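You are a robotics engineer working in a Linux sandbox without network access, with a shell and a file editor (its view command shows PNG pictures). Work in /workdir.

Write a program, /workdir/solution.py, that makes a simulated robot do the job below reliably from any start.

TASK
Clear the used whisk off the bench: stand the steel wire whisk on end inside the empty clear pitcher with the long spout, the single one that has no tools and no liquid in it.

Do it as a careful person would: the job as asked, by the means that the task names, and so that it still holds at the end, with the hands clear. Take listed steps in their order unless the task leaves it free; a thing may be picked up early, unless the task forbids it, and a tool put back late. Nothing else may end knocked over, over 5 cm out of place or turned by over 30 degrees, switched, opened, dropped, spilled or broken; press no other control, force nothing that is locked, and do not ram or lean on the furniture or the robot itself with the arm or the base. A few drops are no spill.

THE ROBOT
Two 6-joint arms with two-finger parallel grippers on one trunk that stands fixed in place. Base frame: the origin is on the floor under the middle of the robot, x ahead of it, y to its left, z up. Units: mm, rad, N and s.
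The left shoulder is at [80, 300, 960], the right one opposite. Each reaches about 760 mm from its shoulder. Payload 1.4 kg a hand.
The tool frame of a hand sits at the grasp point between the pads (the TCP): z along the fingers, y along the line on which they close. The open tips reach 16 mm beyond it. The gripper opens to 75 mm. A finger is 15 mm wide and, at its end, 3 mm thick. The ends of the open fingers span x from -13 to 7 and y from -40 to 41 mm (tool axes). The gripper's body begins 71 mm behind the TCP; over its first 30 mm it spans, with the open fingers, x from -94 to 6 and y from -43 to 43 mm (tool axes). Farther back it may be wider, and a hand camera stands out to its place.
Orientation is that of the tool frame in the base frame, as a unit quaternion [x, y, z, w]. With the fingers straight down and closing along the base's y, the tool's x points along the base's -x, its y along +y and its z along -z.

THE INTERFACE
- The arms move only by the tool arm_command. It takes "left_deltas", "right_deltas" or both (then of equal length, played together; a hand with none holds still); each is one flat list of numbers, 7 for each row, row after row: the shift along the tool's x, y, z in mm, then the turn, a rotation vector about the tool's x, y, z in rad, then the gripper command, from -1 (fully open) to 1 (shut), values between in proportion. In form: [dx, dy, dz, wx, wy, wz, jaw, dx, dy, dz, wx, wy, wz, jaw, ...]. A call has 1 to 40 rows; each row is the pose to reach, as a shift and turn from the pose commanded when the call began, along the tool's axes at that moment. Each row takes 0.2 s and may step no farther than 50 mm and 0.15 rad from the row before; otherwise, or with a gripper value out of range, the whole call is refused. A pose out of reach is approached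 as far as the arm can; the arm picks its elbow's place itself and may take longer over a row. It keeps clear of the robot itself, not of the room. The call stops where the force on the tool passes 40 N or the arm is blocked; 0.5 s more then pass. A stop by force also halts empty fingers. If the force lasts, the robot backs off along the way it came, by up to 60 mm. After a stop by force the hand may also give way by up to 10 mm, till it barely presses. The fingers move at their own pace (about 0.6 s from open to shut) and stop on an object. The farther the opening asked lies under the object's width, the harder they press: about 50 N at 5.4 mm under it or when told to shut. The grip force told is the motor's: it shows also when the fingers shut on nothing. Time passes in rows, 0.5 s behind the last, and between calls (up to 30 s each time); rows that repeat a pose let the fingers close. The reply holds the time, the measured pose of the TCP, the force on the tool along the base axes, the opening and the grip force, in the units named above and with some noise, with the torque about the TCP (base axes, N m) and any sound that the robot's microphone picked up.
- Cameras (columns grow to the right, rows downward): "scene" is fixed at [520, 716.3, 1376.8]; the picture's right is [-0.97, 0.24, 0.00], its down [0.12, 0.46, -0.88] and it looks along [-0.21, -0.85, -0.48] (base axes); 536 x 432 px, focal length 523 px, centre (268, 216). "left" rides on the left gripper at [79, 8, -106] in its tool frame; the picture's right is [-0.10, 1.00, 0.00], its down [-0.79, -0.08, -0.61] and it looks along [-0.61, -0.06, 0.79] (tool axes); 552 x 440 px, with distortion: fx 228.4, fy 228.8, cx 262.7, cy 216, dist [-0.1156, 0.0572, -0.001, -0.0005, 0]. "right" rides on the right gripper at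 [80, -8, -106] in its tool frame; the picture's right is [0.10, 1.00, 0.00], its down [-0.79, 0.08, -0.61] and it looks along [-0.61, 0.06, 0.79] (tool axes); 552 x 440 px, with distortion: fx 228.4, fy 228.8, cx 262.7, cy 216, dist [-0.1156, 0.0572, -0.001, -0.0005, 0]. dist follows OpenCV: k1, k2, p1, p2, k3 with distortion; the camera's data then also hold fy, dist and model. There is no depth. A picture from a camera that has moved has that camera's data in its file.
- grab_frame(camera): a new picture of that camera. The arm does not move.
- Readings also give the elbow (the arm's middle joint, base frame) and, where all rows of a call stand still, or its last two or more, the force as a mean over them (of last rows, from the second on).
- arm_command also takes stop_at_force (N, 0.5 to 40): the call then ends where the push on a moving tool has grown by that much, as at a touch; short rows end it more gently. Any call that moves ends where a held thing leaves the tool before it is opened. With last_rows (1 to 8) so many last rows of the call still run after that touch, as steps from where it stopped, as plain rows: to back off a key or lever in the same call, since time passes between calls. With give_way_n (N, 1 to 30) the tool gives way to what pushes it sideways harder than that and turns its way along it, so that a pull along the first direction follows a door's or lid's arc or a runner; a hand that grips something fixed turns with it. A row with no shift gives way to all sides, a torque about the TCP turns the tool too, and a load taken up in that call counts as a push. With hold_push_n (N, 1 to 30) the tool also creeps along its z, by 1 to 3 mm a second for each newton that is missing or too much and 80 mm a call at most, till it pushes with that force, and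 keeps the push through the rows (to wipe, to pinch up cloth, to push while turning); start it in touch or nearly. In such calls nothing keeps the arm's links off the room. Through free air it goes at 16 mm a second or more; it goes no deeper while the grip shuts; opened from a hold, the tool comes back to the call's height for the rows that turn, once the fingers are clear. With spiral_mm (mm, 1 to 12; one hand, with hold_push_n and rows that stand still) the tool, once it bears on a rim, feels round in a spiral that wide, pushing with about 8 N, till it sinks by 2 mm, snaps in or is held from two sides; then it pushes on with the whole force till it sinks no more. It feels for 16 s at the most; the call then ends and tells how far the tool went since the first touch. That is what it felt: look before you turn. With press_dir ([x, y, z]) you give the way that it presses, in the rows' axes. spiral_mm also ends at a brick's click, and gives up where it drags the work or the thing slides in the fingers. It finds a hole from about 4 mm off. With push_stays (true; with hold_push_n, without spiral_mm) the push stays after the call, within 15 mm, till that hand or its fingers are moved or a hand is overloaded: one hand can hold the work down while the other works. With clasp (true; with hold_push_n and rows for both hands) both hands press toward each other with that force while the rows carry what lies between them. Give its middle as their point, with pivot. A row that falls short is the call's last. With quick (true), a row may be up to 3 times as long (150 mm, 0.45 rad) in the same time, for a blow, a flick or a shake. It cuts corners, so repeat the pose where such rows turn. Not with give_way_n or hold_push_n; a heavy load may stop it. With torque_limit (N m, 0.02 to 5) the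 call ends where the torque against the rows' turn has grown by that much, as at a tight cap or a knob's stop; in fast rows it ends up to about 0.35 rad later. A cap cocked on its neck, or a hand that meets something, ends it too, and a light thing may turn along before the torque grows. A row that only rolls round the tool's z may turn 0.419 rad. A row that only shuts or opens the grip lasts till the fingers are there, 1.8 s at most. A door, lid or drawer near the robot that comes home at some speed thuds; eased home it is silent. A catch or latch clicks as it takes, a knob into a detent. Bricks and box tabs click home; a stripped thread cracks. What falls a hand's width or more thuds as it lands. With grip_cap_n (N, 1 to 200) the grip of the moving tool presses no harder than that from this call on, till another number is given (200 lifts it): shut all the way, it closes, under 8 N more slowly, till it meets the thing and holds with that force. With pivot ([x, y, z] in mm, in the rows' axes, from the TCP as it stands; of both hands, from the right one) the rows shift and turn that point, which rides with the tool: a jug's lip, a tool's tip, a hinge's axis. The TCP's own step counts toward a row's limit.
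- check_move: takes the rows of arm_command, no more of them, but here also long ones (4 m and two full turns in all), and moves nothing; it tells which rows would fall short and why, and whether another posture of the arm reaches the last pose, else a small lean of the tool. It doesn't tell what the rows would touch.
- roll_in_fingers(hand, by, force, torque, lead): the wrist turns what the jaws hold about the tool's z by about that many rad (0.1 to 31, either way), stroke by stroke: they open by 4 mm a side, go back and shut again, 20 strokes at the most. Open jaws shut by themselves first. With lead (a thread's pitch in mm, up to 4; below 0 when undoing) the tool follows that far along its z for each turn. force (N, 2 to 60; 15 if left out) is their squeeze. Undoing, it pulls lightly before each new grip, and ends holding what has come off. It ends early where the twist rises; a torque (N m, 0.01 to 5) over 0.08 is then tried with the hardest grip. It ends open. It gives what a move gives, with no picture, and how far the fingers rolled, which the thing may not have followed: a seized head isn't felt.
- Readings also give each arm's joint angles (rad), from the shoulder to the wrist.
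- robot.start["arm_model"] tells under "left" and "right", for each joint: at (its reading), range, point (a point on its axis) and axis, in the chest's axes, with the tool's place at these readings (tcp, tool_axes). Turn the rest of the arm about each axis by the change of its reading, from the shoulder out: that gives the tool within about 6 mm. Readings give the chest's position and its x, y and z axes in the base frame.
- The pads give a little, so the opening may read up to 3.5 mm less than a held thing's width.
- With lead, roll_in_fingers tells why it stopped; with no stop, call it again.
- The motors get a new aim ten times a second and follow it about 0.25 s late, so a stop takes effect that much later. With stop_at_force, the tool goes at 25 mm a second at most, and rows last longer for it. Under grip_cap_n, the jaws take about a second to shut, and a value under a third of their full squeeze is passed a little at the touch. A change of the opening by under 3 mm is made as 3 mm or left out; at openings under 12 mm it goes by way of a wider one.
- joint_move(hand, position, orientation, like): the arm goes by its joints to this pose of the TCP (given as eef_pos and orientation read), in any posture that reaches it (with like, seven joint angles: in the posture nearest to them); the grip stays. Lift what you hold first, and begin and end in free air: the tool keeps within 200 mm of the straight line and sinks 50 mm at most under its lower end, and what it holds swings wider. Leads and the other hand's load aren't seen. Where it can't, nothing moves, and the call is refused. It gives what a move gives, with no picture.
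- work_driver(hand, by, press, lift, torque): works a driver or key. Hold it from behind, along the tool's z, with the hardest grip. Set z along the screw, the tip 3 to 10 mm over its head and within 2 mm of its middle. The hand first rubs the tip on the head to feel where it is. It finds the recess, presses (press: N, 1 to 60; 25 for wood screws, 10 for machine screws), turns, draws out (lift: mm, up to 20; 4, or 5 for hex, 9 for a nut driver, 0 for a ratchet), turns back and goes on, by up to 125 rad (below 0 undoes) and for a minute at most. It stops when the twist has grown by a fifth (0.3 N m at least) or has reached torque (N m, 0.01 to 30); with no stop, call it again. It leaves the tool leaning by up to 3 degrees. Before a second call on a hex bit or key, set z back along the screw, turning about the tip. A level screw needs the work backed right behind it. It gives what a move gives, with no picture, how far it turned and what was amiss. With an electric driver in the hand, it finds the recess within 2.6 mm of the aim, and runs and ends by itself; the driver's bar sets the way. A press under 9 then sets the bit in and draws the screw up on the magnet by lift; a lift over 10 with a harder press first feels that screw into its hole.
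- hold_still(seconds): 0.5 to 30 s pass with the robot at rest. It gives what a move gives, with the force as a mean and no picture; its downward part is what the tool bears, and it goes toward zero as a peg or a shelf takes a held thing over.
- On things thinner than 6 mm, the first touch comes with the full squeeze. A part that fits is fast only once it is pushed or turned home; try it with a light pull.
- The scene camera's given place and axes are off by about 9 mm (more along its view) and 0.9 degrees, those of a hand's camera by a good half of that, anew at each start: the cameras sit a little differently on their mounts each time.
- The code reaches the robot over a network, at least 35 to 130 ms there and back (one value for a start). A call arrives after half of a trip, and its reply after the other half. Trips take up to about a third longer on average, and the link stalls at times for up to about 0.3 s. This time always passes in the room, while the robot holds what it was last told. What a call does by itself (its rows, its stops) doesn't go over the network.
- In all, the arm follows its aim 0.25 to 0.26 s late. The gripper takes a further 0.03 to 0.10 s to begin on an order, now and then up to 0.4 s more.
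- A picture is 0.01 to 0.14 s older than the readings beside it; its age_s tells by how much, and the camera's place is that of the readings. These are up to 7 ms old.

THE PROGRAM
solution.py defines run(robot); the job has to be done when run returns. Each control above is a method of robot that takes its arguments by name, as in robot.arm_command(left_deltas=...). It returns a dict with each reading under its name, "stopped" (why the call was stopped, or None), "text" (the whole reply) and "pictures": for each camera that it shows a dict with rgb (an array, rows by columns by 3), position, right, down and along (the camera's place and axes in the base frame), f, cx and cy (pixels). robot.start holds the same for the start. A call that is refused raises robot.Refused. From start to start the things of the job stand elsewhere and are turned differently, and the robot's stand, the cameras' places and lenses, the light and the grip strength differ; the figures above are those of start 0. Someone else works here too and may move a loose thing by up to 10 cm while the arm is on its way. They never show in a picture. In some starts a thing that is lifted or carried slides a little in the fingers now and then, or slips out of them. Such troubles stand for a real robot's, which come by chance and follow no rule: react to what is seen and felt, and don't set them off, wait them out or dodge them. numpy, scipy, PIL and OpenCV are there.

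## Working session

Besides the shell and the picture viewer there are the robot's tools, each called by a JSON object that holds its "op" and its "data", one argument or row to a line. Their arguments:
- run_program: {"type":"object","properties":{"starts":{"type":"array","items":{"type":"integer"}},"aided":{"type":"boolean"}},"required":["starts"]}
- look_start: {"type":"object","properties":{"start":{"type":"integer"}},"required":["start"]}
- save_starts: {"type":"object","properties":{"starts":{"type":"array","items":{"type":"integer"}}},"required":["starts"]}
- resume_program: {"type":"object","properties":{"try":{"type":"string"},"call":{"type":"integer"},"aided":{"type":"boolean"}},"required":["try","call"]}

Start 0 reads:
clock: 0.0
left_eef_pos: [303.4, 300.0, 1032.6]
left_orientation: [0.005, 1.0, 0.003, -0.005]
left_contact_force: [-0.1, -0.6, -0.9]
left_ft_torque: [0.04, -0.04, 0.0]
left_width: 74.9
left_gripper_force: 0.0
left_joint angles: [0.005, 0.086, 0.0, 1.527, 1.539, 1.576, -0.005]
left_elbow: [103.1, 300.1, 1222.8]
right_eef_pos: [238.0, -461.1, 1034.1]
right_orientation: [0.003, 1.0, 0.002, 0.003]
right_contact_force: [0.3, 1.0, 0.2]
right_ft_torque: [0.01, 0.0, -0.03]
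right_width: 74.9
right_gripper_force: 0.1
right_joint angles: [-0.632, 0.024, 0.0, 1.585, 1.529, 1.564, -0.628]
right_elbow: [81.0, -316.1, 1223.9]
chest position: [0.1, -0.2, 960.0]
chest axes: [[1.0, 0.0, 0.0], [0.0, 1.0, 0.0], [0.0, 0.0, 1.0]]
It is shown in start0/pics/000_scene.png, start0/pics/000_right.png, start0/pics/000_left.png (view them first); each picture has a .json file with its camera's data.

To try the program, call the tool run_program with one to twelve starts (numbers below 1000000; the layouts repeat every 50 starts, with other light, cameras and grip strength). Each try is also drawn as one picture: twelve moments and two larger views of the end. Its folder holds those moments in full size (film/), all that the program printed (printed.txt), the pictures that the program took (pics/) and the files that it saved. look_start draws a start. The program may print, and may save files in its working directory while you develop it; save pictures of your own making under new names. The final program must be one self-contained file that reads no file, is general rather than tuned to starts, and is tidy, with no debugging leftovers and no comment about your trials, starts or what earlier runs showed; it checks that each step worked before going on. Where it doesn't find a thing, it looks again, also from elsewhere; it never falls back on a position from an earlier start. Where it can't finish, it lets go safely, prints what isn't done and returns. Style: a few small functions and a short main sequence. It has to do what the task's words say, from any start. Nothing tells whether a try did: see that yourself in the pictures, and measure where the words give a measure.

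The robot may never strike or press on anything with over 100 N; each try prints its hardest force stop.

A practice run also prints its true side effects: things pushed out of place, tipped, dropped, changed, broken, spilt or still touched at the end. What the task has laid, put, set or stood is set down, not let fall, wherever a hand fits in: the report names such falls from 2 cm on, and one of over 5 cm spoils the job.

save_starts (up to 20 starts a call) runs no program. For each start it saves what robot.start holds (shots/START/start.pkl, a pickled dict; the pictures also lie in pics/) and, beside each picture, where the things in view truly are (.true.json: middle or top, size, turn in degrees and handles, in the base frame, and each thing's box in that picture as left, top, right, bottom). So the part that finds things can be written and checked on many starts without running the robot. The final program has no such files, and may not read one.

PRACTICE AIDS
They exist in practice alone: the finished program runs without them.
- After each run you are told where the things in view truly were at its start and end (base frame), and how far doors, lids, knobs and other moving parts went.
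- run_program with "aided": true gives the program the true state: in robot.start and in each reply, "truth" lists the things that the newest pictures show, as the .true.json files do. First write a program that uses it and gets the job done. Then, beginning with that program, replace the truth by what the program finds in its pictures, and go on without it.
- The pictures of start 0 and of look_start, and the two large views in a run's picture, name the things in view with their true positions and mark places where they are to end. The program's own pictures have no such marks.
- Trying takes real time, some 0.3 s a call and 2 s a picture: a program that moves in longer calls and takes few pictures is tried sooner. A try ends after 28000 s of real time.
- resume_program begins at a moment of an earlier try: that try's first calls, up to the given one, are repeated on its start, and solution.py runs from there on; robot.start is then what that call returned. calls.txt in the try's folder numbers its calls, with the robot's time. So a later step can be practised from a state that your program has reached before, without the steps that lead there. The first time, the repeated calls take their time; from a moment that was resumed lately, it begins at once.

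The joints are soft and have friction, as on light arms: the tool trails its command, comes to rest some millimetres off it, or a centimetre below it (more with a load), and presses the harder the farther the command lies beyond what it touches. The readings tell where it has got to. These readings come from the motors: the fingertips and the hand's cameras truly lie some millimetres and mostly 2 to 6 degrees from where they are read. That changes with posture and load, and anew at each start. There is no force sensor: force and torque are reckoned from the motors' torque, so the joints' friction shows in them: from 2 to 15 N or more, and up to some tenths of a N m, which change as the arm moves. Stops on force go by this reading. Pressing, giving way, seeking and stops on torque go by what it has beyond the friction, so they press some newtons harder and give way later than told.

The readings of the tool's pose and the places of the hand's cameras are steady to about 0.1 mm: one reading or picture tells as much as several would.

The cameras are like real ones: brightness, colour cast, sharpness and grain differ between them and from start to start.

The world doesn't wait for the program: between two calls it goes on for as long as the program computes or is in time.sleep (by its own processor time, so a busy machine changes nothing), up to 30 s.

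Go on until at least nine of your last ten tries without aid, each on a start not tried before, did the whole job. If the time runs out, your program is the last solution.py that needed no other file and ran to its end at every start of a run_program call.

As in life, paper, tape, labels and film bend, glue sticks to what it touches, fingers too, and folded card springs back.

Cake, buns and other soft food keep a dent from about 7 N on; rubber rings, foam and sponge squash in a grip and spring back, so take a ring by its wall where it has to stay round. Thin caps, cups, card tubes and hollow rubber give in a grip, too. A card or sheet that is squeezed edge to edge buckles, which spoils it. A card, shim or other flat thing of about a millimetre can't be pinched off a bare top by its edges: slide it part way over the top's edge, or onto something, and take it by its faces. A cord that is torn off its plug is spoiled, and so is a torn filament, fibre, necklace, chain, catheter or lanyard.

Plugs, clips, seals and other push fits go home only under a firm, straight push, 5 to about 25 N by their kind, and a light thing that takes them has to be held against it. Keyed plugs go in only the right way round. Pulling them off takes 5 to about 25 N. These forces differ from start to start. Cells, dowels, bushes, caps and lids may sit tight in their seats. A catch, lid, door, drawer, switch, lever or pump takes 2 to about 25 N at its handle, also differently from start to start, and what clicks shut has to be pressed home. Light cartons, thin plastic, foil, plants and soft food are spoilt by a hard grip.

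```bash
cd /workdir; ls -laR . | head -50; cat start0/pics/*.json; nproc; python3 -V; pip list 2>/dev/null
```

```text
.:
total 16
drwxr-xr-x  4 agent agent 4096 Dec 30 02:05 .
drwxr-xr-x 22 root  root  4096 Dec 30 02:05 ..
drwxr-xr-x  2 agent agent 4096 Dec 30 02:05 pics
drwxr-xr-x  3 agent agent 4096 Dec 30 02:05 start0

./pics:
total 8
drwxr-xr-x 2 agent agent 4096 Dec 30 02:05 .
drwxr-xr-x 4 agent agent 4096 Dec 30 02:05 ..

./start0:
total 12
drwxr-xr-x 3 agent agent 4096 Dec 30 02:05 .
drwxr-xr-x 4 agent agent 4096 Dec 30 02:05 ..
drwxr-xr-x 2 agent agent 4096 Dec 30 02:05 pics

./start0/pics:
total 988
drwxr-xr-x 2 agent agent   4096 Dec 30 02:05 .
drwxr-xr-x 3 agent agent   4096 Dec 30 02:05 ..
-rw-r--r-- 1 agent agent    276 Jan  1  1970 000_left.json
-rw-r--r-- 1 agent agent 294947 Jan  1  1970 000_left.png
-rw-r--r-- 1 agent agent    274 Jan  1  1970 000_right.json
-rw-r--r-- 1 agent agent 308128 Jan  1  1970 000_right.png
-rw-r--r-- 1 agent agent    195 Jan  1  1970 000_scene.json
-rw-r--r-- 1 agent agent 379380 Jan  1  1970 000_scene.png
{"position": [225.5, 307.0, 1139.7], "right": [0.1064, 0.9943, 0.0036], "down": [0.7934, -0.0871, 0.6024], "along": [0.5993, -0.0611, -0.7982], "f": 228.4, "cx": 262.7, "cy": 216.0, "fy": 228.8, "dist": [-0.1156, 0.0572, -0.001, -0.0005, 0], "model": "radial", "age_s": 0.044}{"position": [157.5, -468.3, 1140.1], "right": [-0.0938, 0.9956, 0.002], "down": [0.783, 0.0725, 0.6178], "along": [0.6149, 0.0595, -0.7863], "f": 228.4, "cx": 262.7, "cy": 216.0, "fy": 228.8, "dist": [-0.1156, 0.0572, -0.001, -0.0005, 0], "model": "radial", "age_s": 0.042}{"position": [520.0, 716.3, 1376.8], "right": [-0.9699, 0.2436, 0.0], "down": [0.1164, 0.4633, -0.8785], "along": [-0.214, -0.8521, -0.4777], "f": 522.6, "cx": 268.0, "cy": 216.0, "age_s":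 0.018}2
Python 3.13.15
```

View /workdir/start0/pics/000_scene.png

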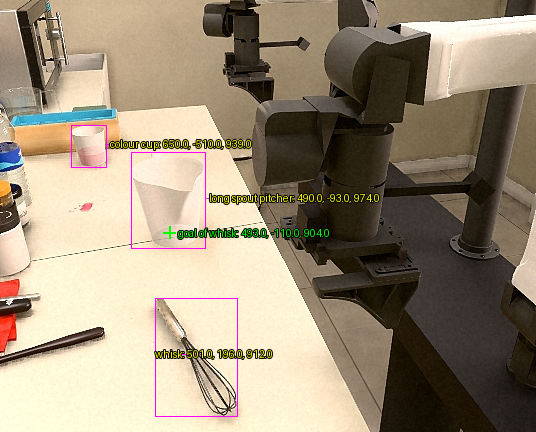

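View /workdir/start0/pics/000_right.png

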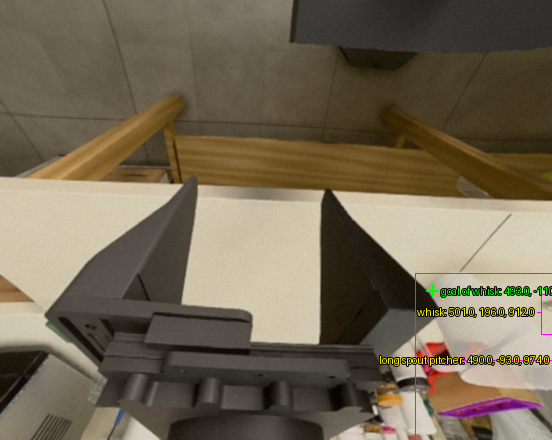

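View /workdir/start0/pics/000_left.png

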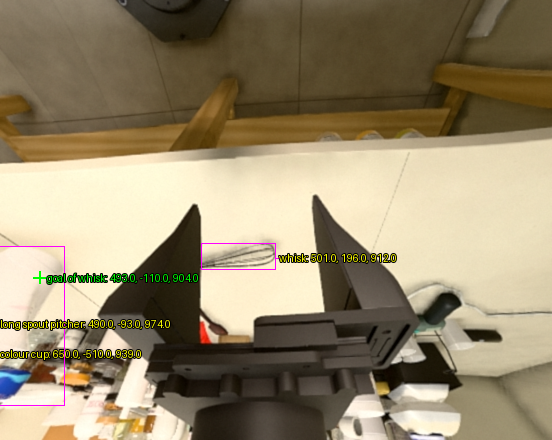

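{"op": "save_starts", "data": {
  "starts": [0,1,2,3,4,5,6,7,8,9,10,11,12,13,14,15,16,17,18,19]
}}

```text
shots/0: start.pkl, pics/000_scene.true.json, pics/000_right.true.json, pics/000_left.true.json
shots/1: start.pkl, pics/000_scene.true.json, pics/000_right.true.json, pics/000_left.true.json
shots/2: start.pkl, pics/000_scene.true.json, pics/000_right.true.json, pics/000_left.true.json
shots/3: start.pkl, pics/000_scene.true.json, pics/000_right.true.json, pics/000_left.true.json
shots/4: start.pkl, pics/000_scene.true.json, pics/000_right.true.json, pics/000_left.true.json
shots/5: start.pkl, pics/000_scene.true.json, pics/000_right.true.json, pics/000_left.true.json
shots/6: start.pkl, pics/000_scene.true.json, pics/000_right.true.json, pics/000_left.true.json
shots/7: start.pkl, pics/000_scene.true.json, pics/000_right.true.json, pics/000_left.true.json
shots/8: start.pkl, pics/000_scene.true.json, pics/000_right.true.json, pics/000_left.true.json
shots/9: start.pkl, pics/000_scene.true.json, pics/000_right.true.json, pics/000_left.true.json
shots/10: start.pkl, pics/000_scene.true.json, pics/000_right.true.json, pics/000_left.true.json
shots/11: start.pkl, pics/000_scene.true.json, pics/000_right.true.json, pics/000_left.true.json
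shots/12: start.pkl, pics/000_scene.true.json, pics/000_right.true.json, pics/000_left.true.json
shots/13: start.pkl, pics/000_scene.true.json, pics/000_right.true.json, pics/000_left.true.json
shots/14: start.pkl, pics/000_scene.true.json, pics/000_right.true.json, pics/000_left.true.json
shots/15: start.pkl, pics/000_scene.true.json, pics/000_right.true.json, pics/000_left.true.json
shots/16: start.pkl, pics/000_scene.true.json, pics/000_right.true.json, pics/000_left.true.json
shots/17: start.pkl, pics/000_scene.true.json, pics/000_right.true.json, pics/000_left.true.json
shots/18: start.pkl, pics/000_scene.true.json, pics/000_right.true.json, pics/000_left.true.json
shots/19: start.pkl, pics/000_scene.true.json, pics/000_right.true.json, pics/000_left.true.json
```

```bash
cd /workdir; ls shots/0 shots/0/pics; cat shots/0/pics/*.true.json; python3 -c "
import pickle
s=pickle.load(open('shots/0/start.pkl','rb'))
for k,v in s.items():
    if k=='pictures':
        for c,p in v.items(): print(c,{a:(b if a!='rgb' else b.shape) for a,b in p.items()})
    else: print(k,v)
"; python3 -c "
import cv2,scipy,numpy,PIL;print(cv2.__version__,scipy.__version__,numpy.__version__)"; python3 -c "import matplotlib"; python3 -c "import torch"; python3 -c "import sklearn"; free -g; which gcc g++ cc
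```

```text
shots/0:
pics
start.pkl

shots/0/pics:
000_left.json
000_left.png
000_left.true.json
000_right.json
000_right.png
000_right.true.json
000_scene.json
000_scene.png
000_scene.true.json
{"time_s": 0.0, "things": [{"name": "whisk", "centre": [501.0, 196.0, 912.0], "size": [233.0, 32.0, 32.0], "yaw": -75.0, "tilt": 23, "foot_top_z": [887.0, 937.0], "box": [201, 243, 275, 269]}, {"name": "tall pitcher", "top": [493.0, -110.0, 904.0], "size": [58.0, 58.0], "yaw": 100.0}, {"name": "colour cup", "centre": [650.0, -510.0, 939.0], "size": [75.0, 73.0, 78.0], "yaw": -90.0, "tilt": 0, "foot_top_z": [900.0, 978.0], "box": [-239, 313, -95, 399]}, {"name": "long spout pitcher", "centre": [490.0, -93.0, 974.0], "size": [236.0, 120.0, 148.0], "yaw": 100.0, "tilt": 0, "foot_top_z": [900.0, 1048.0], "box": [-239, 246, 64, 405]}]}{"time_s": 0.0, "things": [{"name": "whisk", "centre": [501.0, 196.0, 912.0], "size": [233.0, 32.0, 32.0], "yaw": -75.0, "tilt": 23, "foot_top_z": [887.0, 937.0], "box": [541, 294, 740, 334]}, {"name": "tall pitcher", "top": [493.0, -110.0, 904.0], "size": [58.0, 58.0], "yaw": 100.0}, {"name": "colour cup", "centre": [650.0, -510.0, 939.0], "size": [75.0, 73.0, 78.0], "yaw": -90.0, "tilt": 0, "foot_top_z": [900.0, 978.0]}, {"name": "long spout pitcher", "centre": [490.0, -93.0, 974.0], "size": [236.0, 120.0, 148.0], "yaw": 100.0, "tilt": 0, "foot_top_z": [900.0, 1048.0], "box": [415, 273, 786, 451]}]}{"time_s": 0.0, "things": [{"name": "whisk", "centre": [501.0, 196.0, 912.0], "size": [233.0, 32.0, 32.0], "yaw": -75.0, "tilt": 23, "foot_top_z": [887.0, 937.0], "box": [155, 298, 237, 416]}, {"name": "tall pitcher", "top": [493.0, -110.0, 904.0], "size": [58.0, 58.0], "yaw": 100.0}, {"name": "colour cup", "centre": [650.0, -510.0, 939.0], "size": [75.0, 73.0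, 78.0], "yaw": -90.0, "tilt": 0, "foot_top_z": [900.0, 978.0], "box": [71, 125, 106, 167]}, {"name": "long spout pitcher", "centre": [490.0, -93.0, 974.0], "size": [236.0, 120.0, 148.0], "yaw": 100.0, "tilt": 0, "foot_top_z": [900.0, 1048.0], "box": [131, 152, 205, 248]}]}stopped None
text clock: 0.0
left_eef_pos: [303.4, 300.0, 1032.6]
left_orientation: [0.005, 1.0, 0.003, -0.005]
left_contact_force: [-0.1, -0.6, -0.9]
left_ft_torque: [0.04, -0.04, 0.0]
left_width: 74.9
left_gripper_force: 0.0
left_joint angles: [0.005, 0.086, 0.0, 1.527, 1.539, 1.576, -0.005]
left_elbow: [103.1, 300.1, 1222.8]
right_eef_pos: [238.0, -461.1, 1034.1]
right_orientation: [0.003, 1.0, 0.002, 0.003]
right_contact_force: [0.3, 1.0, 0.2]
right_ft_torque: [0.01, 0.0, -0.03]
right_width: 74.9
right_gripper_force: 0.1
right_joint angles: [-0.632, 0.024, 0.0, 1.585, 1.529, 1.564, -0.628]
right_elbow: [81.0, -316.1, 1223.9]
chest position: [0.1, -0.2, 960.0]
chest axes: [[1.0, 0.0, 0.0], [0.0, 1.0, 0.0], [0.0, 0.0, 1.0]]
clock 0.0
left_eef_pos [303.4, 300.0, 1032.6]
left_orientation [0.005, 1.0, 0.003, -0.005]
left_contact_force [-0.1, -0.6, -0.9]
left_ft_torque [0.04, -0.04, 0.0]
left_width 74.9
left_gripper_force 0.0
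left_joint angles [0.005, 0.086, 0.0, 1.527, 1.539, 1.576, -0.005]
left_elbow [103.1, 300.1, 1222.8]
right_eef_pos [238.0, -461.1, 1034.1]
right_orientation [0.003, 1.0, 0.002, 0.003]
right_contact_force [0.3, 1.0, 0.2]
right_ft_torque [0.01, 0.0, -0.03]
right_width 74.9
right_gripper_force 0.1
right_joint angles [-0.632, 0.024, 0.0, 1.585, 1.529, 1.564, -0.628]
right_elbow [81.0, -316.1, 1223.9]
chest position [0.1, -0.2, 960.0]
chest axes [[1.0, 0.0, 0.0], [0.0, 1.0, 0.0], [0.0, 0.0, 1.0]]
scene {'position': array([ 520. ,  716.3, 1376.8]), 'right': array([-0.9699,  0.2436,  0.    ]), 'down': array([ 0.1164,  0.4633, -0.8785]), 'along': array([-0.214 , -0.8521, -0.4777]), 'f': 522.6, 'cx': 268.0, 'cy': 216.0, 'age_s': 0.018, 'rgb': (432, 536, 3)}
right {'position': array([ 157.5, -468.3, 1140.1]), 'right': array([-0.0938,  0.9956,  0.002 ]), 'down': array([0.783 , 0.0725, 0.6178]), 'along': array([ 0.6149,  0.0595, -0.7863]), 'f': 228.4, 'cx': 262.7, 'cy': 216.0, 'fy': 228.8, 'dist': array([-0.1156,  0.0572, -0.001 , -0.0005,  0.    ]), 'model': 'radial', 'age_s': 0.042, 'rgb': (440, 552, 3)}
left {'position': array([ 225.5,  307. , 1139.7]), 'right': array([0.1064, 0.9943, 0.0036]), 'down': array([ 0.7934, -0.0871,  0.6024]), 'along': array([ 0.5993, -0.0611, -0.7982]), 'f': 228.4, 'cx': 262.7, 'cy': 216.0, 'fy': 228.8, 'dist': array([-0.1156,  0.0572, -0.001 , -0.0005,  0.    ]), 'model': 'radial', 'age_s': 0.044, 'rgb': (440, 552, 3)}
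arm_model {'left': {'at': [0.00454, 0.08622, 0.0, 1.52734, 1.53921, 1.57603, -0.00559], 'range': [[-2.58309, 3.01942], [-1.53589, 2.05949], [0.0, 0.0], [0.03491, 3.05433], [-1.53589, 1.53589], [0.03491, 3.10669], [-2.05949, 2.05949]], 'point': [[60.0, 300.0, -40.9], [80.0, 299.9, 0.0], [80.0, 299.9, 0.0], [102.8, 299.8, 263.0], [350.1, 298.7, 312.5], [388.8, 298.5, 238.1], [348.9, 298.9, 203.2]], 'axis': [[0.0, 0.0, -1.0], [0.0045, 1.0, 0.0], [0.0, 0.0, 0.0], [0.0045, 1.0, 0.0], [0.0045, 1.0, 0.0], [0.9999, -0.0045, -0.0112], [0.0112, -0.0054, 0.9999]], 'slides': [False, False, False, False, False, False, False], 'tcp': [303.4, 300.0, 72.7], 'tool_axes': [[-0.9999, 0.01, 0.0112], [0.0101, 0.9999, 0.0053], [-0.0112, 0.0054, -0.9999]]}, 'right': {'at': [-0.63251, 0.02374, 0.0, 1.58476, 1.52873, 1.56399, -0.62762], 'range': [[-2.58309, 3.01942], [-1.53589, 2.05949], [0.0, 0.0], [0.03491, 3.05433], [-1.53589, 1.53589], [0.03491, 3.10669], [-2.05949, 2.05949]], 'point': [[60.0, -300.0, -40.9], [76.1, -311.8, 0.0], [76.1, -311.8, 0.0], [81.2, -315.5, 263.9], [280.5, -461.6, 314.6], [312.6, -485.1, 240.8], [281.0, -461.7, 205.3]], 'axis': [[0.0, 0.0, 1.0], [0.5912, 0.8066, 0.0], [0.0, 0.0, 0.0], [0.5912, 0.8066, 0.0], [0.5912, 0.8066, 0.0], [-0.8066, 0.5911, -0.0042], [0.0074, 0.003, -1.0]], 'slides': [False, False, False, False, False, False, False], 'tcp': [238.0, -461.1, 74.0], 'tool_axes': [[-1.0, 0.0049, -0.0074], [0.0048, 1.0, 0.003], [0.0074, 0.003, -1.0]]}}
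4.12.0 1.16.1 2.3.5
               total        used        free      shared  buff/cache   available
Mem:               3           0           3           0           0           3
Swap:              0           0           0Traceback (most recent call last):
  File "<string>", line 1, in <module>
    import matplotlib
ModuleNotFoundError: No module named 'matplotlib'
Traceback (most recent call last):
  File "<string>", line 1, in <module>
    import torch
ModuleNotFoundError: No module named 'torch'
Traceback (most recent call last):
  File "<string>", line 1, in <module>
    import sklearn
ModuleNotFoundError: No module named 'sklearn'
which: no gcc in (/usr/local/sbin:/usr/local/bin:/usr/sbin:/usr/bin:/sbin:/bin)
which: no g++ in (/usr/local/sbin:/usr/local/bin:/usr/sbin:/usr/bin:/sbin:/bin)
which: no cc in (/usr/local/sbin:/usr/local/bin:/usr/sbin:/usr/bin:/sbin:/bin)
```

{"op": "save_starts", "data": {
  "starts": [20,21,22,23,24,25,26,27,28,29,30,31,32,33,34,35,36,37,38,39]
}}

```text
shots/20: start.pkl, pics/000_scene.true.json, pics/000_right.true.json, pics/000_left.true.json
shots/21: start.pkl, pics/000_scene.true.json, pics/000_right.true.json, pics/000_left.true.json
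shots/22: start.pkl, pics/000_scene.true.json, pics/000_right.true.json, pics/000_left.true.json
shots/23: start.pkl, pics/000_scene.true.json, pics/000_right.true.json, pics/000_left.true.json
shots/24: start.pkl, pics/000_scene.true.json, pics/000_right.true.json, pics/000_left.true.json
shots/25: start.pkl, pics/000_scene.true.json, pics/000_right.true.json, pics/000_left.true.json
shots/26: start.pkl, pics/000_scene.true.json, pics/000_right.true.json, pics/000_left.true.json
shots/27: start.pkl, pics/000_scene.true.json, pics/000_right.true.json, pics/000_left.true.json
shots/28: start.pkl, pics/000_scene.true.json, pics/000_right.true.json, pics/000_left.true.json
shots/29: start.pkl, pics/000_scene.true.json, pics/000_right.true.json, pics/000_left.true.json
shots/30: start.pkl, pics/000_scene.true.json, pics/000_right.true.json, pics/000_left.true.json
shots/31: start.pkl, pics/000_scene.true.json, pics/000_right.true.json, pics/000_left.true.json
shots/32: start.pkl, pics/000_scene.true.json, pics/000_right.true.json, pics/000_left.true.json
shots/33: start.pkl, pics/000_scene.true.json, pics/000_right.true.json, pics/000_left.true.json
shots/34: start.pkl, pics/000_scene.true.json, pics/000_right.true.json, pics/000_left.true.json
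shots/35: start.pkl, pics/000_scene.true.json, pics/000_right.true.json, pics/000_left.true.json
shots/36: start.pkl, pics/000_scene.true.json, pics/000_right.true.json, pics/000_left.true.json
shots/37: start.pkl, pics/000_scene.true.json, pics/000_right.true.json, pics/000_left.true.json
shots/38: start.pkl, pics/000_scene.true.json, pics/000_right.true.json, pics/000_left.true.json
shots/39: start.pkl, pics/000_scene.true.json, pics/000_right.true.json, pics/000_left.true.json
```

{"op": "save_starts", "data": {
  "starts": [40,41,42,43,44,45,46,47,48,49,50,51,52,53,54,55,56,57,58,59]
}}

```text
shots/40: start.pkl, pics/000_scene.true.json, pics/000_right.true.json, pics/000_left.true.json
shots/41: start.pkl, pics/000_scene.true.json, pics/000_right.true.json, pics/000_left.true.json
shots/42: start.pkl, pics/000_scene.true.json, pics/000_right.true.json, pics/000_left.true.json
shots/43: start.pkl, pics/000_scene.true.json, pics/000_right.true.json, pics/000_left.true.json
shots/44: start.pkl, pics/000_scene.true.json, pics/000_right.true.json, pics/000_left.true.json
shots/45: start.pkl, pics/000_scene.true.json, pics/000_right.true.json, pics/000_left.true.json
shots/46: start.pkl, pics/000_scene.true.json, pics/000_right.true.json, pics/000_left.true.json
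shots/47: start.pkl, pics/000_scene.true.json, pics/000_right.true.json, pics/000_left.true.json
shots/48: start.pkl, pics/000_scene.true.json, pics/000_right.true.json, pics/000_left.true.json
shots/49: start.pkl, pics/000_scene.true.json, pics/000_right.true.json, pics/000_left.true.json
shots/50: start.pkl, pics/000_scene.true.json, pics/000_right.true.json, pics/000_left.true.json
shots/51: start.pkl, pics/000_scene.true.json, pics/000_right.true.json, pics/000_left.true.json
shots/52: start.pkl, pics/000_scene.true.json, pics/000_right.true.json, pics/000_left.true.json
shots/53: start.pkl, pics/000_scene.true.json, pics/000_right.true.json, pics/000_left.true.json
shots/54: start.pkl, pics/000_scene.true.json, pics/000_right.true.json, pics/000_left.true.json
shots/55: start.pkl, pics/000_scene.true.json, pics/000_right.true.json, pics/000_left.true.json
shots/56: start.pkl, pics/000_scene.true.json, pics/000_right.true.json, pics/000_left.true.json
shots/57: start.pkl, pics/000_scene.true.json, pics/000_right.true.json, pics/000_left.true.json
shots/58: start.pkl, pics/000_scene.true.json, pics/000_right.true.json, pics/000_left.true.json
shots/59: start.pkl, pics/000_scene.true.json, pics/000_right.true.json, pics/000_left.true.json
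```

```bash
cd /workdir; mkdir -p dev view; cat > dev/mont.py <<'E'
import cv2,numpy as np
def montage(ims,cols,path,scale=1,labels=None):
    out=[]
    for i,im in enumerate(ims):
        if im.ndim==2: im=np.dstack([im]*3)
        im=cv2.resize(np.ascontiguousarray(im),None,fx=scale,fy=scale,interpolation=cv2.INTER_AREA if scale<1 else cv2.INTER_CUBIC)
        if labels: cv2.putText(im,str(labels[i]),(4,16),0,0.55,(255,0,0),2)
        out.append(im)
    h=max(i.shape[0] for i in out); w=max(i.shape[1] for i in out)
    rows=(len(out)+cols-1)//cols
    M=np.zeros((rows*h,cols*w,3),np.uint8)
    for i,im in enumerate(out):
        M[(i//cols)*h:(i//cols)*h+im.shape[0],(i%cols)*w:(i%cols)*w+im.shape[1]]=im
    cv2.imwrite(path,M[:,:,::-1])
E
python3 -c "
import sys;sys.path.insert(0,'dev')
from mont import *
import pickle,json
S=[pickle.load(open(f'shots/{i}/start.pkl','rb')) for i in range(60)]
montage([s['pictures']['scene']['rgb'] for s in S[:12]],4,'view/a.png',0.9,list(range(12)))
for i,s in enumerate(S):
    T={}
    for c in ['scene','left','right']:
        for t in json.load(open(f'shots/{i}/pics/000_{c}.true.json'))['things']: T[t['name']]=t
    w=T['whisk'];p=T['long spout pitcher'];g=T['tall pitcher']
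    print(i,'W',w['centre'],w['size'],w['yaw'],w['tilt'],'P',p['centre'],p['size'],p['yaw'],'G',g['top'],g['size'],[ (k,T[k].get('centre')) for k in T if k not in('whisk','long spout pitcher','tall pitcher')])
"
```

```text
0 W [501.0, 196.0, 912.0] [233.0, 32.0, 32.0] -75.0 23 P [490.0, -93.0, 974.0] [236.0, 120.0, 148.0] 100.0 G [493.0, -110.0, 904.0] [58.0, 58.0] [('colour cup', [650.0, -510.0, 939.0])]Traceback (most recent call last):
  File "<string>", line 11, in <module>
    w=T['whisk'];p=T['long spout pitcher'];g=T['tall pitcher']
                                             ~^^^^^^^^^^^^^^^^
KeyError: 'tall pitcher'
```

```bash
cd /workdir; python3 -c "
import pickle,json
for i in range(60):
    T={}
    for c in ['scene','left','right']:
        for t in json.load(open(f'shots/{i}/pics/000_{c}.true.json'))['things']: T[t['name']]=t
    w=T.get('whisk',{});p=T.get('long spout pitcher',{});g=T.get('tall pitcher',{})
    f=lambda v: [int(x) for x in v] if v else None
    print(i,'W',f(w.get('centre')),f(w.get('size')),w.get('yaw'),w.get('tilt'),'P',f(p.get('centre')),f(p.get('size')),p.get('yaw'),'G',f(g.get('top')),f(g.get('size')),[ (k,f(T[k].get('centre') or T[k].get('top'))) for k in T if k not in('whisk','long spout pitcher','tall pitcher')])
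"
```

```text
0 W [501, 196, 912] [233, 32, 32] -75.0 23 P [490, -93, 974] [236, 120, 148] 100.0 G [493, -110, 904] [58, 58] [('colour cup', [650, -510, 939])]
1 W [603, 113, 912] [233, 32, 32] -169.0 23 P [633, -291, 974] [236, 120, 148] 16.0 G None None [('batter jug', [615, 670, 980])]
2 W [474, 155, 912] [233, 32, 32] 154.0 23 P None None None G [522, -95, 904] [58, 58] [('colour cup', [650, -560, 939])]
3 W [549, 247, 912] [233, 32, 32] 45.0 23 P [577, -50, 974] [236, 120, 148] 0.0 G [560, -50, 904] [58, 58] [('colour cup', [650, -560, 939])]
4 W [580, 166, 912] [233, 32, 32] -15.0 23 P None None None G [560, -100, 904] [58, 58] []
5 W [475, 115, 912] [233, 32, 32] 52.0 23 P [577, -250, 974] [236, 120, 148] 0.0 G [560, -250, 904] [58, 58] [('batter jug', [465, 620, 980]), ('infrared thermometer', [710, 390, 916])]
6 W [587, 281, 912] [233, 32, 32] 100.0 23 P [655, -256, 974] [236, 120, 148] -173.0 G None None [('batter jug', [615, 670, 980])]
7 W [455, 177, 912] [233, 32, 32] 166.0 23 P [577, 0, 974] [236, 120, 148] 0.0 G [560, 0, 904] [58, 58] [('colour cup', [650, -510, 939]), ('black spatula', [709, 147, 905])]
8 W [558, 346, 912] [233, 32, 32] -2.0 23 P None None None G [568, -59, 904] [58, 58] [('colour cup', [650, -460, 939]), ('black spatula', [709, 197, 905])]
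9 W [462, 160, 912] [233, 32, 32] -81.0 23 P [577, -50, 974] [236, 120, 148] 0.0 G [560, -50, 904] [58, 58] []
10 W [431, 197, 912] [233, 32, 32] 126.0 23 P [577, -50, 974] [236, 120, 148] 0.0 G [560, -50, 904] [58, 58] []
11 W [405, 204, 912] [233, 32, 32] -82.0 23 P [564, -2, 974] [236, 120, 148] 68.0 G [558, -18, 904] [58, 58] [('colour cup', [650, -460, 939]), ('black spatula', [709, 197, 905])]
12 W [549, 51, 912] [233, 32, 32] -16.0 23 P [447, -163, 974] [236, 120, 148] -142.0 G [460, -152, 904] [58, 58] [('batter jug', [465, 620, 980]), ('infrared thermometer', [710, 390, 916])]
13 W [493, 397, 912] [233, 32, 32] 45.0 23 P None None None G [437, -51, 904] [58, 58] [('colour cup', [650, -510, 939]), ('batter jug', [465, 870, 980])]
14 W [466, 156, 912] [233, 32, 32] 37.0 23 P [559, -213, 974] [236, 120, 148] -13.0 G [542, -209, 904] [58, 58] []
15 W [508, 225, 912] [233, 32, 32] -74.0 23 P [465, -48, 974] [236, 120, 148] -57.0 G [456, -34, 904] [58, 58] [('colour cup', [650, -560, 939])]
16 W [572, 93, 912] [233, 32, 32] -109.0 23 P [605, -194, 974] [236, 120, 148] 140.0 G [618, -205, 904] [58, 58] []
17 W [562, 212, 912] [233, 32, 32] 132.0 23 P [652, -265, 974] [236, 120, 148] 14.0 G [635, -269, 904] [58, 58] [('batter jug', [615, 670, 980])]
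18 W [556, 248, 912] [233, 32, 32] 55.0 23 P [513, -74, 974] [236, 120, 148] -165.0 G [529, -70, 904] [58, 58] []
19 W [474, 248, 912] [233, 32, 32] -139.0 23 P [506, -37, 974] [236, 120, 148] -121.0 G [515, -22, 904] [58, 58] [('colour cup', [650, -510, 939])]
20 W [522, 29, 912] [233, 32, 32] -86.0 23 P [727, -100, 974] [236, 120, 148] 0.0 G [710, -100, 904] [58, 58] []
21 W [456, 230, 912] [233, 32, 32] 56.0 23 P [539, -243, 974] [236, 120, 148] 105.0 G [543, -259, 904] [58, 58] []
22 W [563, 326, 912] [233, 32, 32] 90.0 23 P [556, -31, 974] [236, 120, 148] 78.0 G [553, -48, 904] [58, 58] [('colour cup', [650, -460, 939]), ('black spatula', [709, 197, 905])]
23 W [507, 145, 912] [233, 32, 32] 117.0 23 P [577, -250, 974] [236, 120, 148] 0.0 G [560, -250, 904] [58, 58] [('batter jug', [465, 620, 980]), ('infrared thermometer', [710, 390, 916])]
24 W [674, 203, 912] [233, 32, 32] 76.0 23 P [622, -198, 974] [236, 120, 148] 141.0 G [635, -209, 904] [58, 58] []
25 W [446, 294, 912] [233, 32, 32] 179.0 23 P [577, -50, 974] [236, 120, 148] 0.0 G [560, -50, 904] [58, 58] [('colour cup', [650, -560, 939])]
26 W [449, 410, 912] [233, 32, 32] 114.0 23 P None None None G [459, 55, 904] [58, 58] [('colour cup', [650, -510, 939]), ('batter jug', [465, 870, 980])]
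27 W [512, 255, 912] [233, 32, 32] 114.0 23 P [532, -296, 974] [236, 120, 148] -48.0 G [521, -283, 904] [58, 58] []
28 W [514, 224, 912] [233, 32, 32] -59.0 23 P [564, -208, 974] [236, 120, 148] -97.0 G [566, -191, 904] [58, 58] [('colour cup', [650, -560, 939])]
29 W [520, 364, 912] [233, 32, 32] 0.0 23 P None None None G [560, 0, 904] [58, 58] [('colour cup', [650, -510, 939]), ('batter jug', [465, 870, 980])]
30 W [408, 90, 912] [233, 32, 32] -90.0 23 P [520, 92, 974] [236, 120, 148] 96.0 G [522, 75, 904] [58, 58] [('colour cup', [650, -560, 939])]
31 W [402, 105, 912] [233, 32, 32] -79.0 23 P [577, -50, 974] [236, 120, 148] 0.0 G [560, -50, 904] [58, 58] [('colour cup', [650, -560, 939])]
32 W [560, 103, 912] [233, 32, 32] -87.0 23 P [509, -243, 974] [236, 120, 148] -144.0 G [523, -233, 904] [58, 58] [('colour cup', [650, -610, 939])]
33 W [478, 211, 912] [233, 32, 32] 105.0 23 P [444, -94, 974] [236, 120, 148] 169.0 G [461, -97, 904] [58, 58] [('colour cup', [650, -560, 939])]
34 W [483, 216, 912] [233, 32, 32] 161.0 23 P [526, -90, 974] [236, 120, 148] -53.0 G [516, -76, 904] [58, 58] [('colour cup', [700, -510, 939])]
35 W [463, 27, 912] [233, 32, 32] 94.0 23 P [577, -250, 974] [236, 120, 148] 0.0 G [560, -250, 904] [58, 58] [('batter jug', [465, 620, 980]), ('infrared thermometer', [710, 390, 916])]
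36 W [521, 316, 912] [233, 32, 32] 138.0 23 P [471, -116, 974] [236, 120, 148] -107.0 G [476, -100, 904] [58, 58] []
37 W [468, 14, 912] [233, 32, 32] -97.0 23 P [627, -50, 974] [236, 120, 148] 0.0 G [610, -50, 904] [58, 58] []
38 W [591, 90, 912] [233, 32, 32] 35.0 23 P [547, -279, 974] [236, 120, 148] -149.0 G [562, -270, 904] [58, 58] [('batter jug', [465, 620, 980]), ('infrared thermometer', [710, 390, 916])]
39 W [427, 112, 911] [233, 32, 32] -169.0 23 P [577, -50, 974] [236, 120, 148] 0.0 G [560, -50, 904] [58, 58] [('colour cup', [650, -560, 939])]
40 W [563, 437, 912] [233, 32, 32] 77.0 23 P [627, -50, 974] [236, 120, 148] 0.0 G [610, -50, 904] [58, 58] [('batter jug', [515, 820, 980])]
41 W [436, 32, 912] [233, 32, 32] -142.0 23 P [577, -250, 974] [236, 120, 148] 0.0 G [560, -250, 904] [58, 58] [('batter jug', [465, 620, 980]), ('infrared thermometer', [710, 390, 916])]
42 W [384, 198, 912] [233, 32, 32] 107.0 23 P [508, -79, 974] [236, 120, 148] -165.0 G [524, -75, 904] [58, 58] [('colour cup', [650, -560, 939])]
43 W [406, 158, 912] [233, 32, 32] -141.0 23 P None None None G [560, -50, 904] [58, 58] [('colour cup', [650, -560, 939])]
44 W [618, 151, 912] [233, 32, 32] -67.0 23 P [577, -196, 974] [236, 120, 148] -161.0 G [593, -190, 904] [58, 58] []
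45 W [537, 282, 912] [233, 32, 32] -78.0 23 P None None None G [520, -92, 904] [58, 58] [('colour cup', [650, -510, 939])]
46 W [525, 80, 912] [233, 32, 32] -95.0 23 P [702, -128, 974] [236, 120, 148] 40.0 G [689, -139, 904] [58, 58] []
47 W [382, 339, 912] [233, 32, 32] 86.0 23 P [577, 0, 974] [236, 120, 148] 0.0 G [560, 0, 904] [58, 58] [('colour cup', [650, -510, 939])]
48 W [473, 202, 912] [233, 32, 32] 176.0 23 P [517, -157, 974] [236, 120, 148] 166.0 G [533, -161, 904] [58, 58] [('colour cup', [650, -560, 939])]
49 W [469, 100, 912] [233, 32, 32] -177.0 3 P [485, -132, 974] [236, 120, 148] -131.0 G [496, -119, 904] [58, 58] []
50 W [501, 196, 912] [233, 32, 32] -75.0 23 P [490, -93, 974] [236, 120, 148] 100.0 G [493, -110, 904] [58, 58] [('colour cup', [650, -510, 939])]
51 W [603, 113, 912] [233, 32, 32] -169.0 23 P [633, -291, 974] [236, 120, 148] 16.0 G [617, -296, 904] [58, 58] [('batter jug', [615, 670, 980])]
52 W [474, 155, 912] [233, 32, 32] 154.0 23 P None None None G [522, -95, 904] [58, 58] [('colour cup', [650, -560, 939])]
53 W [549, 247, 912] [233, 32, 32] 45.0 23 P [577, -50, 974] [236, 120, 148] 0.0 G [560, -50, 904] [58, 58] [('colour cup', [650, -560, 939])]
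54 W [580, 166, 912] [233, 32, 32] -15.0 23 P None None None G [560, -100, 904] [58, 58] []
55 W [475, 115, 912] [233, 32, 32] 52.0 23 P [577, -250, 974] [236, 120, 148] 0.0 G [560, -250, 904] [58, 58] [('batter jug', [465, 620, 980]), ('infrared thermometer', [710, 390, 916])]
56 W [587, 281, 912] [233, 32, 32] 100.0 23 P [655, -256, 974] [236, 120, 148] -173.0 G None None [('batter jug', [615, 670, 980])]
57 W [455, 177, 912] [233, 32, 32] 166.0 23 P [577, 0, 974] [236, 120, 148] 0.0 G [560, 0, 904] [58, 58] [('colour cup', [650, -510, 939]), ('black spatula', [709, 147, 905])]
58 W [558, 346, 912] [233, 32, 32] -2.0 23 P None None None G [568, -59, 904] [58, 58] [('colour cup', [650, -460, 939]), ('black spatula', [709, 197, 905])]
59 W [462, 160, 912] [233, 32, 32] -81.0 23 P [577, -50, 974] [236, 120, 148] 0.0 G [560, -50, 904] [58, 58] []
```

View /workdir/view/a.png

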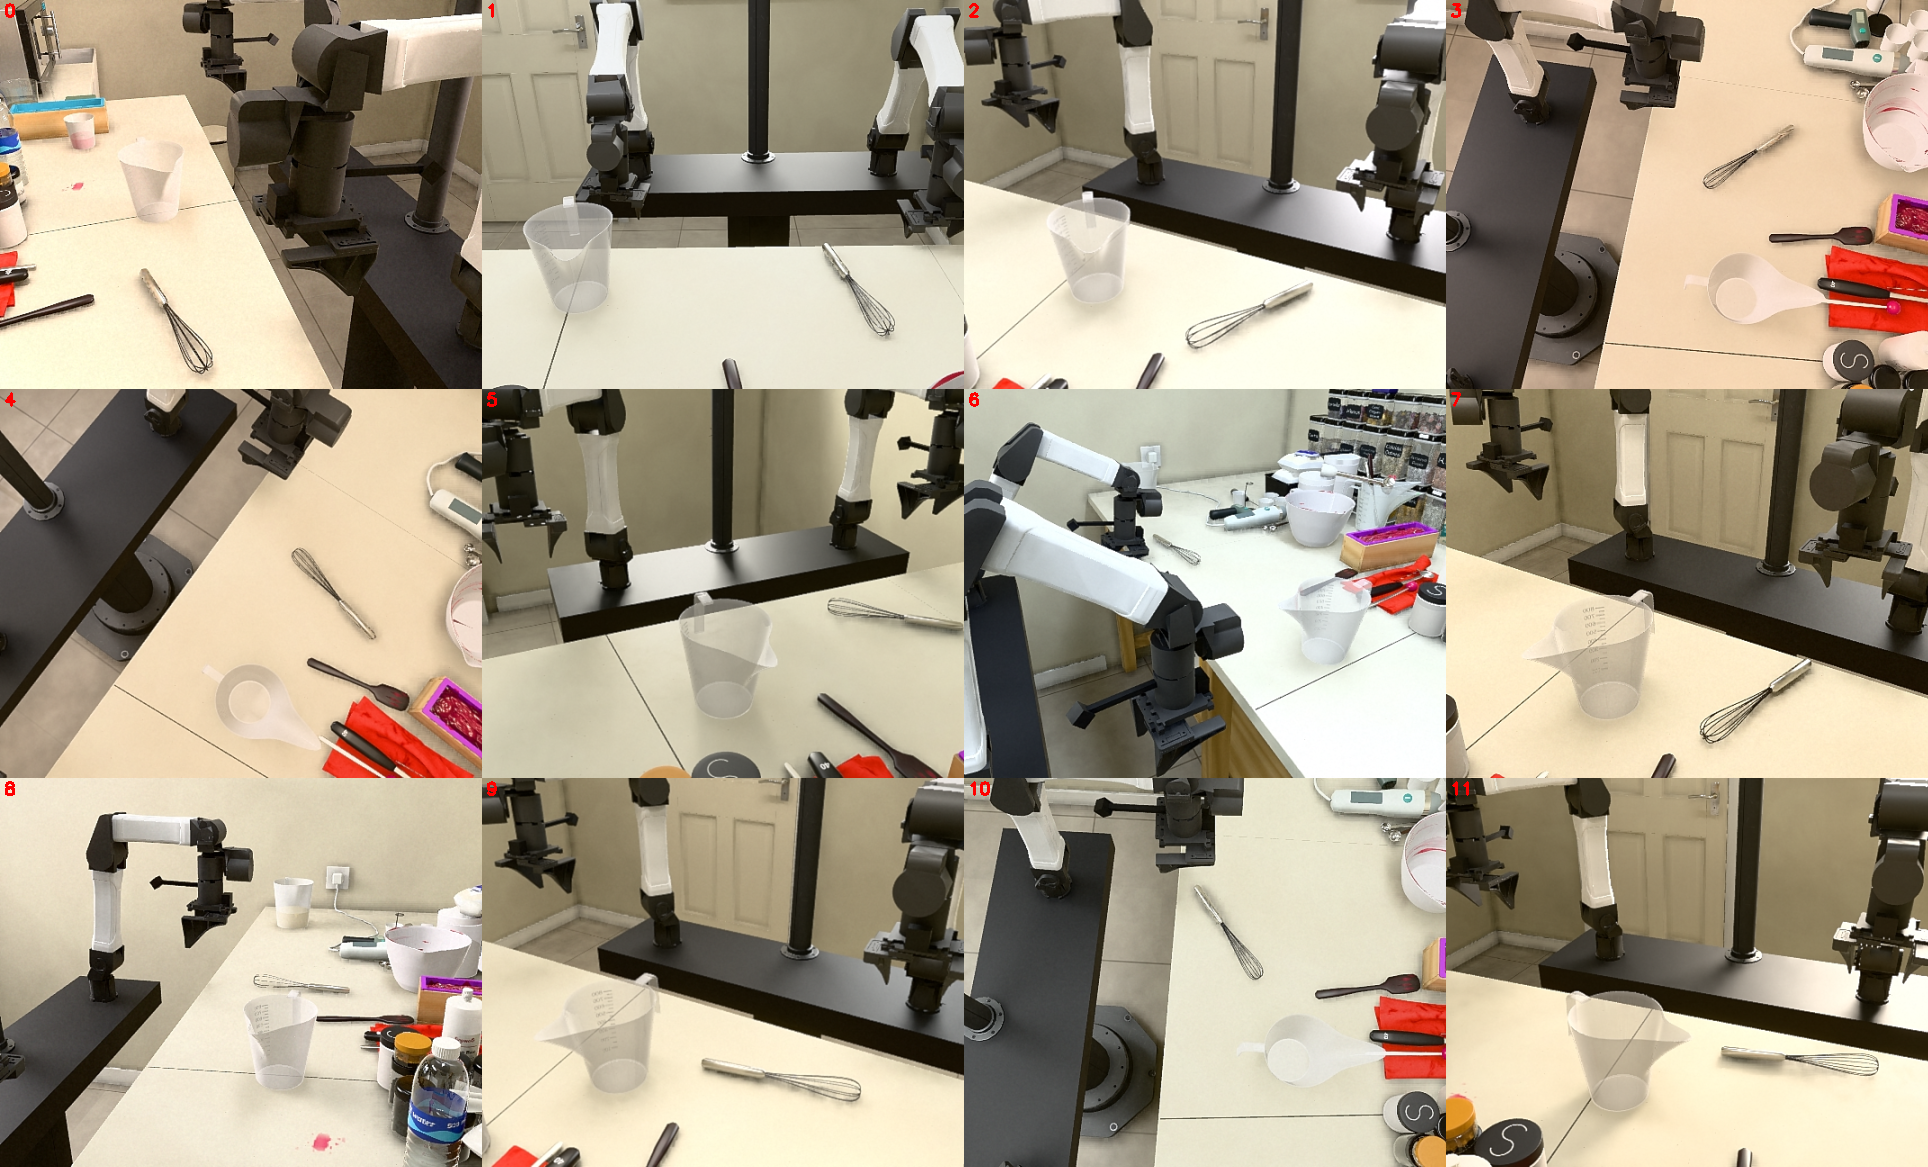

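```bash
cd /workdir; python3 -c "
import sys;sys.path.insert(0,'dev')
from mont import *
import pickle,json
S=[pickle.load(open(f'shots/{i}/start.pkl','rb')) for i in range(60)]
montage([s['pictures']['scene']['rgb'] for s in S[12:32]],5,'view/a.png',0.74,list(range(12,32)))
montage([s['pictures']['scene']['rgb'] for s in S[32:52]],5,'view/b.png',0.74,list(range(32,52)))
for i,s in enumerate(S[:60:3]):
    p=s['pictures']['scene'];l=s['pictures']['left']
    print(i*3,p['position'],p['f'],p['rgb'].shape,l['rgb'].shape,l['f'],l['cx'],l['cy'],l['dist'][:2],s['left_eef_pos'],s['right_eef_pos'],s['chest position'])
"
```

```text
0 [ 520.   716.3 1376.8] 522.6 (432, 536, 3) (440, 552, 3) 228.4 262.7 216.0 [-0.1156  0.0572] [303.4, 300.0, 1032.6] [238.0, -461.1, 1034.1] [0.1, -0.2, 960.0]
3 [ 494.4 -218.5 1943.5] 593.5 (432, 536, 3) (440, 552, 3) 228.4 262.7 216.0 [-0.1156  0.0572] [305.1, 298.2, 1031.9] [237.9, -461.3, 1034.0] [-0.1, 0.1, 960.2]
6 [ 206.  -701.6 1402.9] 450.1 (432, 536, 3) (440, 552, 3) 228.4 262.7 216.0 [-0.1156  0.0572] [397.7, 299.3, 884.8] [306.7, -302.6, 884.2] [0.0, -0.1, 960.0]
9 [1019.8  390.1 1414.3] 593.5 (432, 536, 3) (440, 552, 3) 228.4 262.7 216.0 [-0.1156  0.0572] [305.2, 301.3, 1032.3] [236.9, -463.3, 1034.4] [-0.1, -0.0, 959.9]
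12 [-300.6 -944.  1506. ] 593.5 (432, 536, 3) (440, 552, 3) 228.4 262.7 216.0 [-0.1156  0.0572] [305.5, 300.5, 1033.2] [238.3, -460.4, 1033.9] [-0.1, 0.2, 960.0]
15 [ 826.9 -751.6 1348.7] 544.1 (432, 536, 3) (440, 552, 3) 228.4 262.7 216.0 [-0.1156  0.0572] [305.3, 300.1, 1033.0] [237.7, -461.2, 1034.0] [0.2, 0.1, 959.9]
18 [ 116.9  112.2 2196.8] 593.5 (432, 536, 3) (440, 552, 3) 228.4 262.7 216.0 [-0.1156  0.0572] [306.1, 299.9, 884.8] [306.0, -302.4, 884.4] [-0.1, -0.2, 960.1]
21 [1093.8 -427.8 1408.9] 526.8 (432, 536, 3) (440, 552, 3) 228.4 262.7 216.0 [-0.1156  0.0572] [305.0, 299.8, 1033.2] [236.6, -462.6, 1034.4] [-0.2, 0.1, 960.2]
24 [ 869.3 -699.8 1334.7] 569.1 (432, 536, 3) (440, 552, 3) 228.4 262.7 216.0 [-0.1156  0.0572] [399.1, 299.4, 885.1] [396.9, -297.2, 884.2] [-0.1, -0.1, 960.1]
27 [ 932.5 -728.6 1312.1] 510.6 (432, 536, 3) (440, 552, 3) 228.4 262.7 216.0 [-0.1156  0.0572] [306.4, 299.8, 1032.0] [234.8, -462.4, 1034.3] [-0.0, -0.0, 960.1]
30 [ 616.1  673.  1324.8] 593.5 (432, 536, 3) (440, 552, 3) 228.4 262.7 216.0 [-0.1156  0.0572] [304.9, 297.7, 1033.0] [237.5, -461.1, 1033.8] [-0.0, -0.2, 960.0]
33 [ 625.9 -144.7 1883.8] 593.5 (432, 536, 3) (440, 552, 3) 228.4 262.7 216.0 [-0.1156  0.0572] [306.3, 300.1, 1033.1] [236.7, -463.4, 1034.5] [0.2, -0.1, 960.1]
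36 [ 276.3 -862.6 1407.2] 593.5 (432, 536, 3) (440, 552, 3) 228.4 262.7 216.0 [-0.1156  0.0572] [309.8, 298.2, 1032.9] [237.9, -461.3, 1034.1] [-0.1, 0.1, 960.0]
39 [ 473.7 -226.8 1907.7] 593.5 (432, 536, 3) (440, 552, 3) 228.4 262.7 216.0 [-0.1156  0.0572] [308.0, 300.3, 1033.0] [237.1, -463.2, 1034.5] [0.2, 0.1, 959.9]
42 [ 154.3    7.  1889.3] 553.0 (432, 536, 3) (440, 552, 3) 228.4 262.7 216.0 [-0.1156  0.0572] [311.1, 299.8, 1033.2] [237.1, -463.2, 1034.6] [-0.0, 0.0, 960.0]
45 [ 388.6   62.7 1968.6] 424.6 (432, 536, 3) (440, 552, 3) 228.4 262.7 216.0 [-0.1156  0.0572] [302.7, 300.2, 1033.4] [237.0, -463.0, 1034.5] [0.1, 0.1, 960.1]
48 [ 252.    87.5 1897.4] 540.9 (432, 536, 3) (440, 552, 3) 228.4 262.7 216.0 [-0.1156  0.0572] [305.5, 300.5, 1032.8] [236.5, -462.5, 1034.3] [-0.0, -0.1, 960.0]
51 [ 441.4  122.8 1873.4] 484.1 (432, 536, 3) (440, 552, 3) 228.4 262.7 216.0 [-0.1156  0.0572] [399.0, 297.6, 884.8] [304.4, -297.9, 884.5] [-0.2, -0.1, 960.1]
54 [ 567.8 -117.  1950.9] 593.5 (432, 536, 3) (440, 552, 3) 228.4 262.7 216.0 [-0.1156  0.0572] [306.4, 300.8, 1033.5] [234.4, -460.7, 1034.3] [-0.1, -0.1, 960.0]
57 [1010.8  392.4 1364.3] 593.5 (432, 536, 3) (440, 552, 3) 228.4 262.7 216.0 [-0.1156  0.0572] [298.7, 243.6, 1033.5] [235.7, -460.2, 1034.1] [-0.1, 0.0, 959.9]
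```

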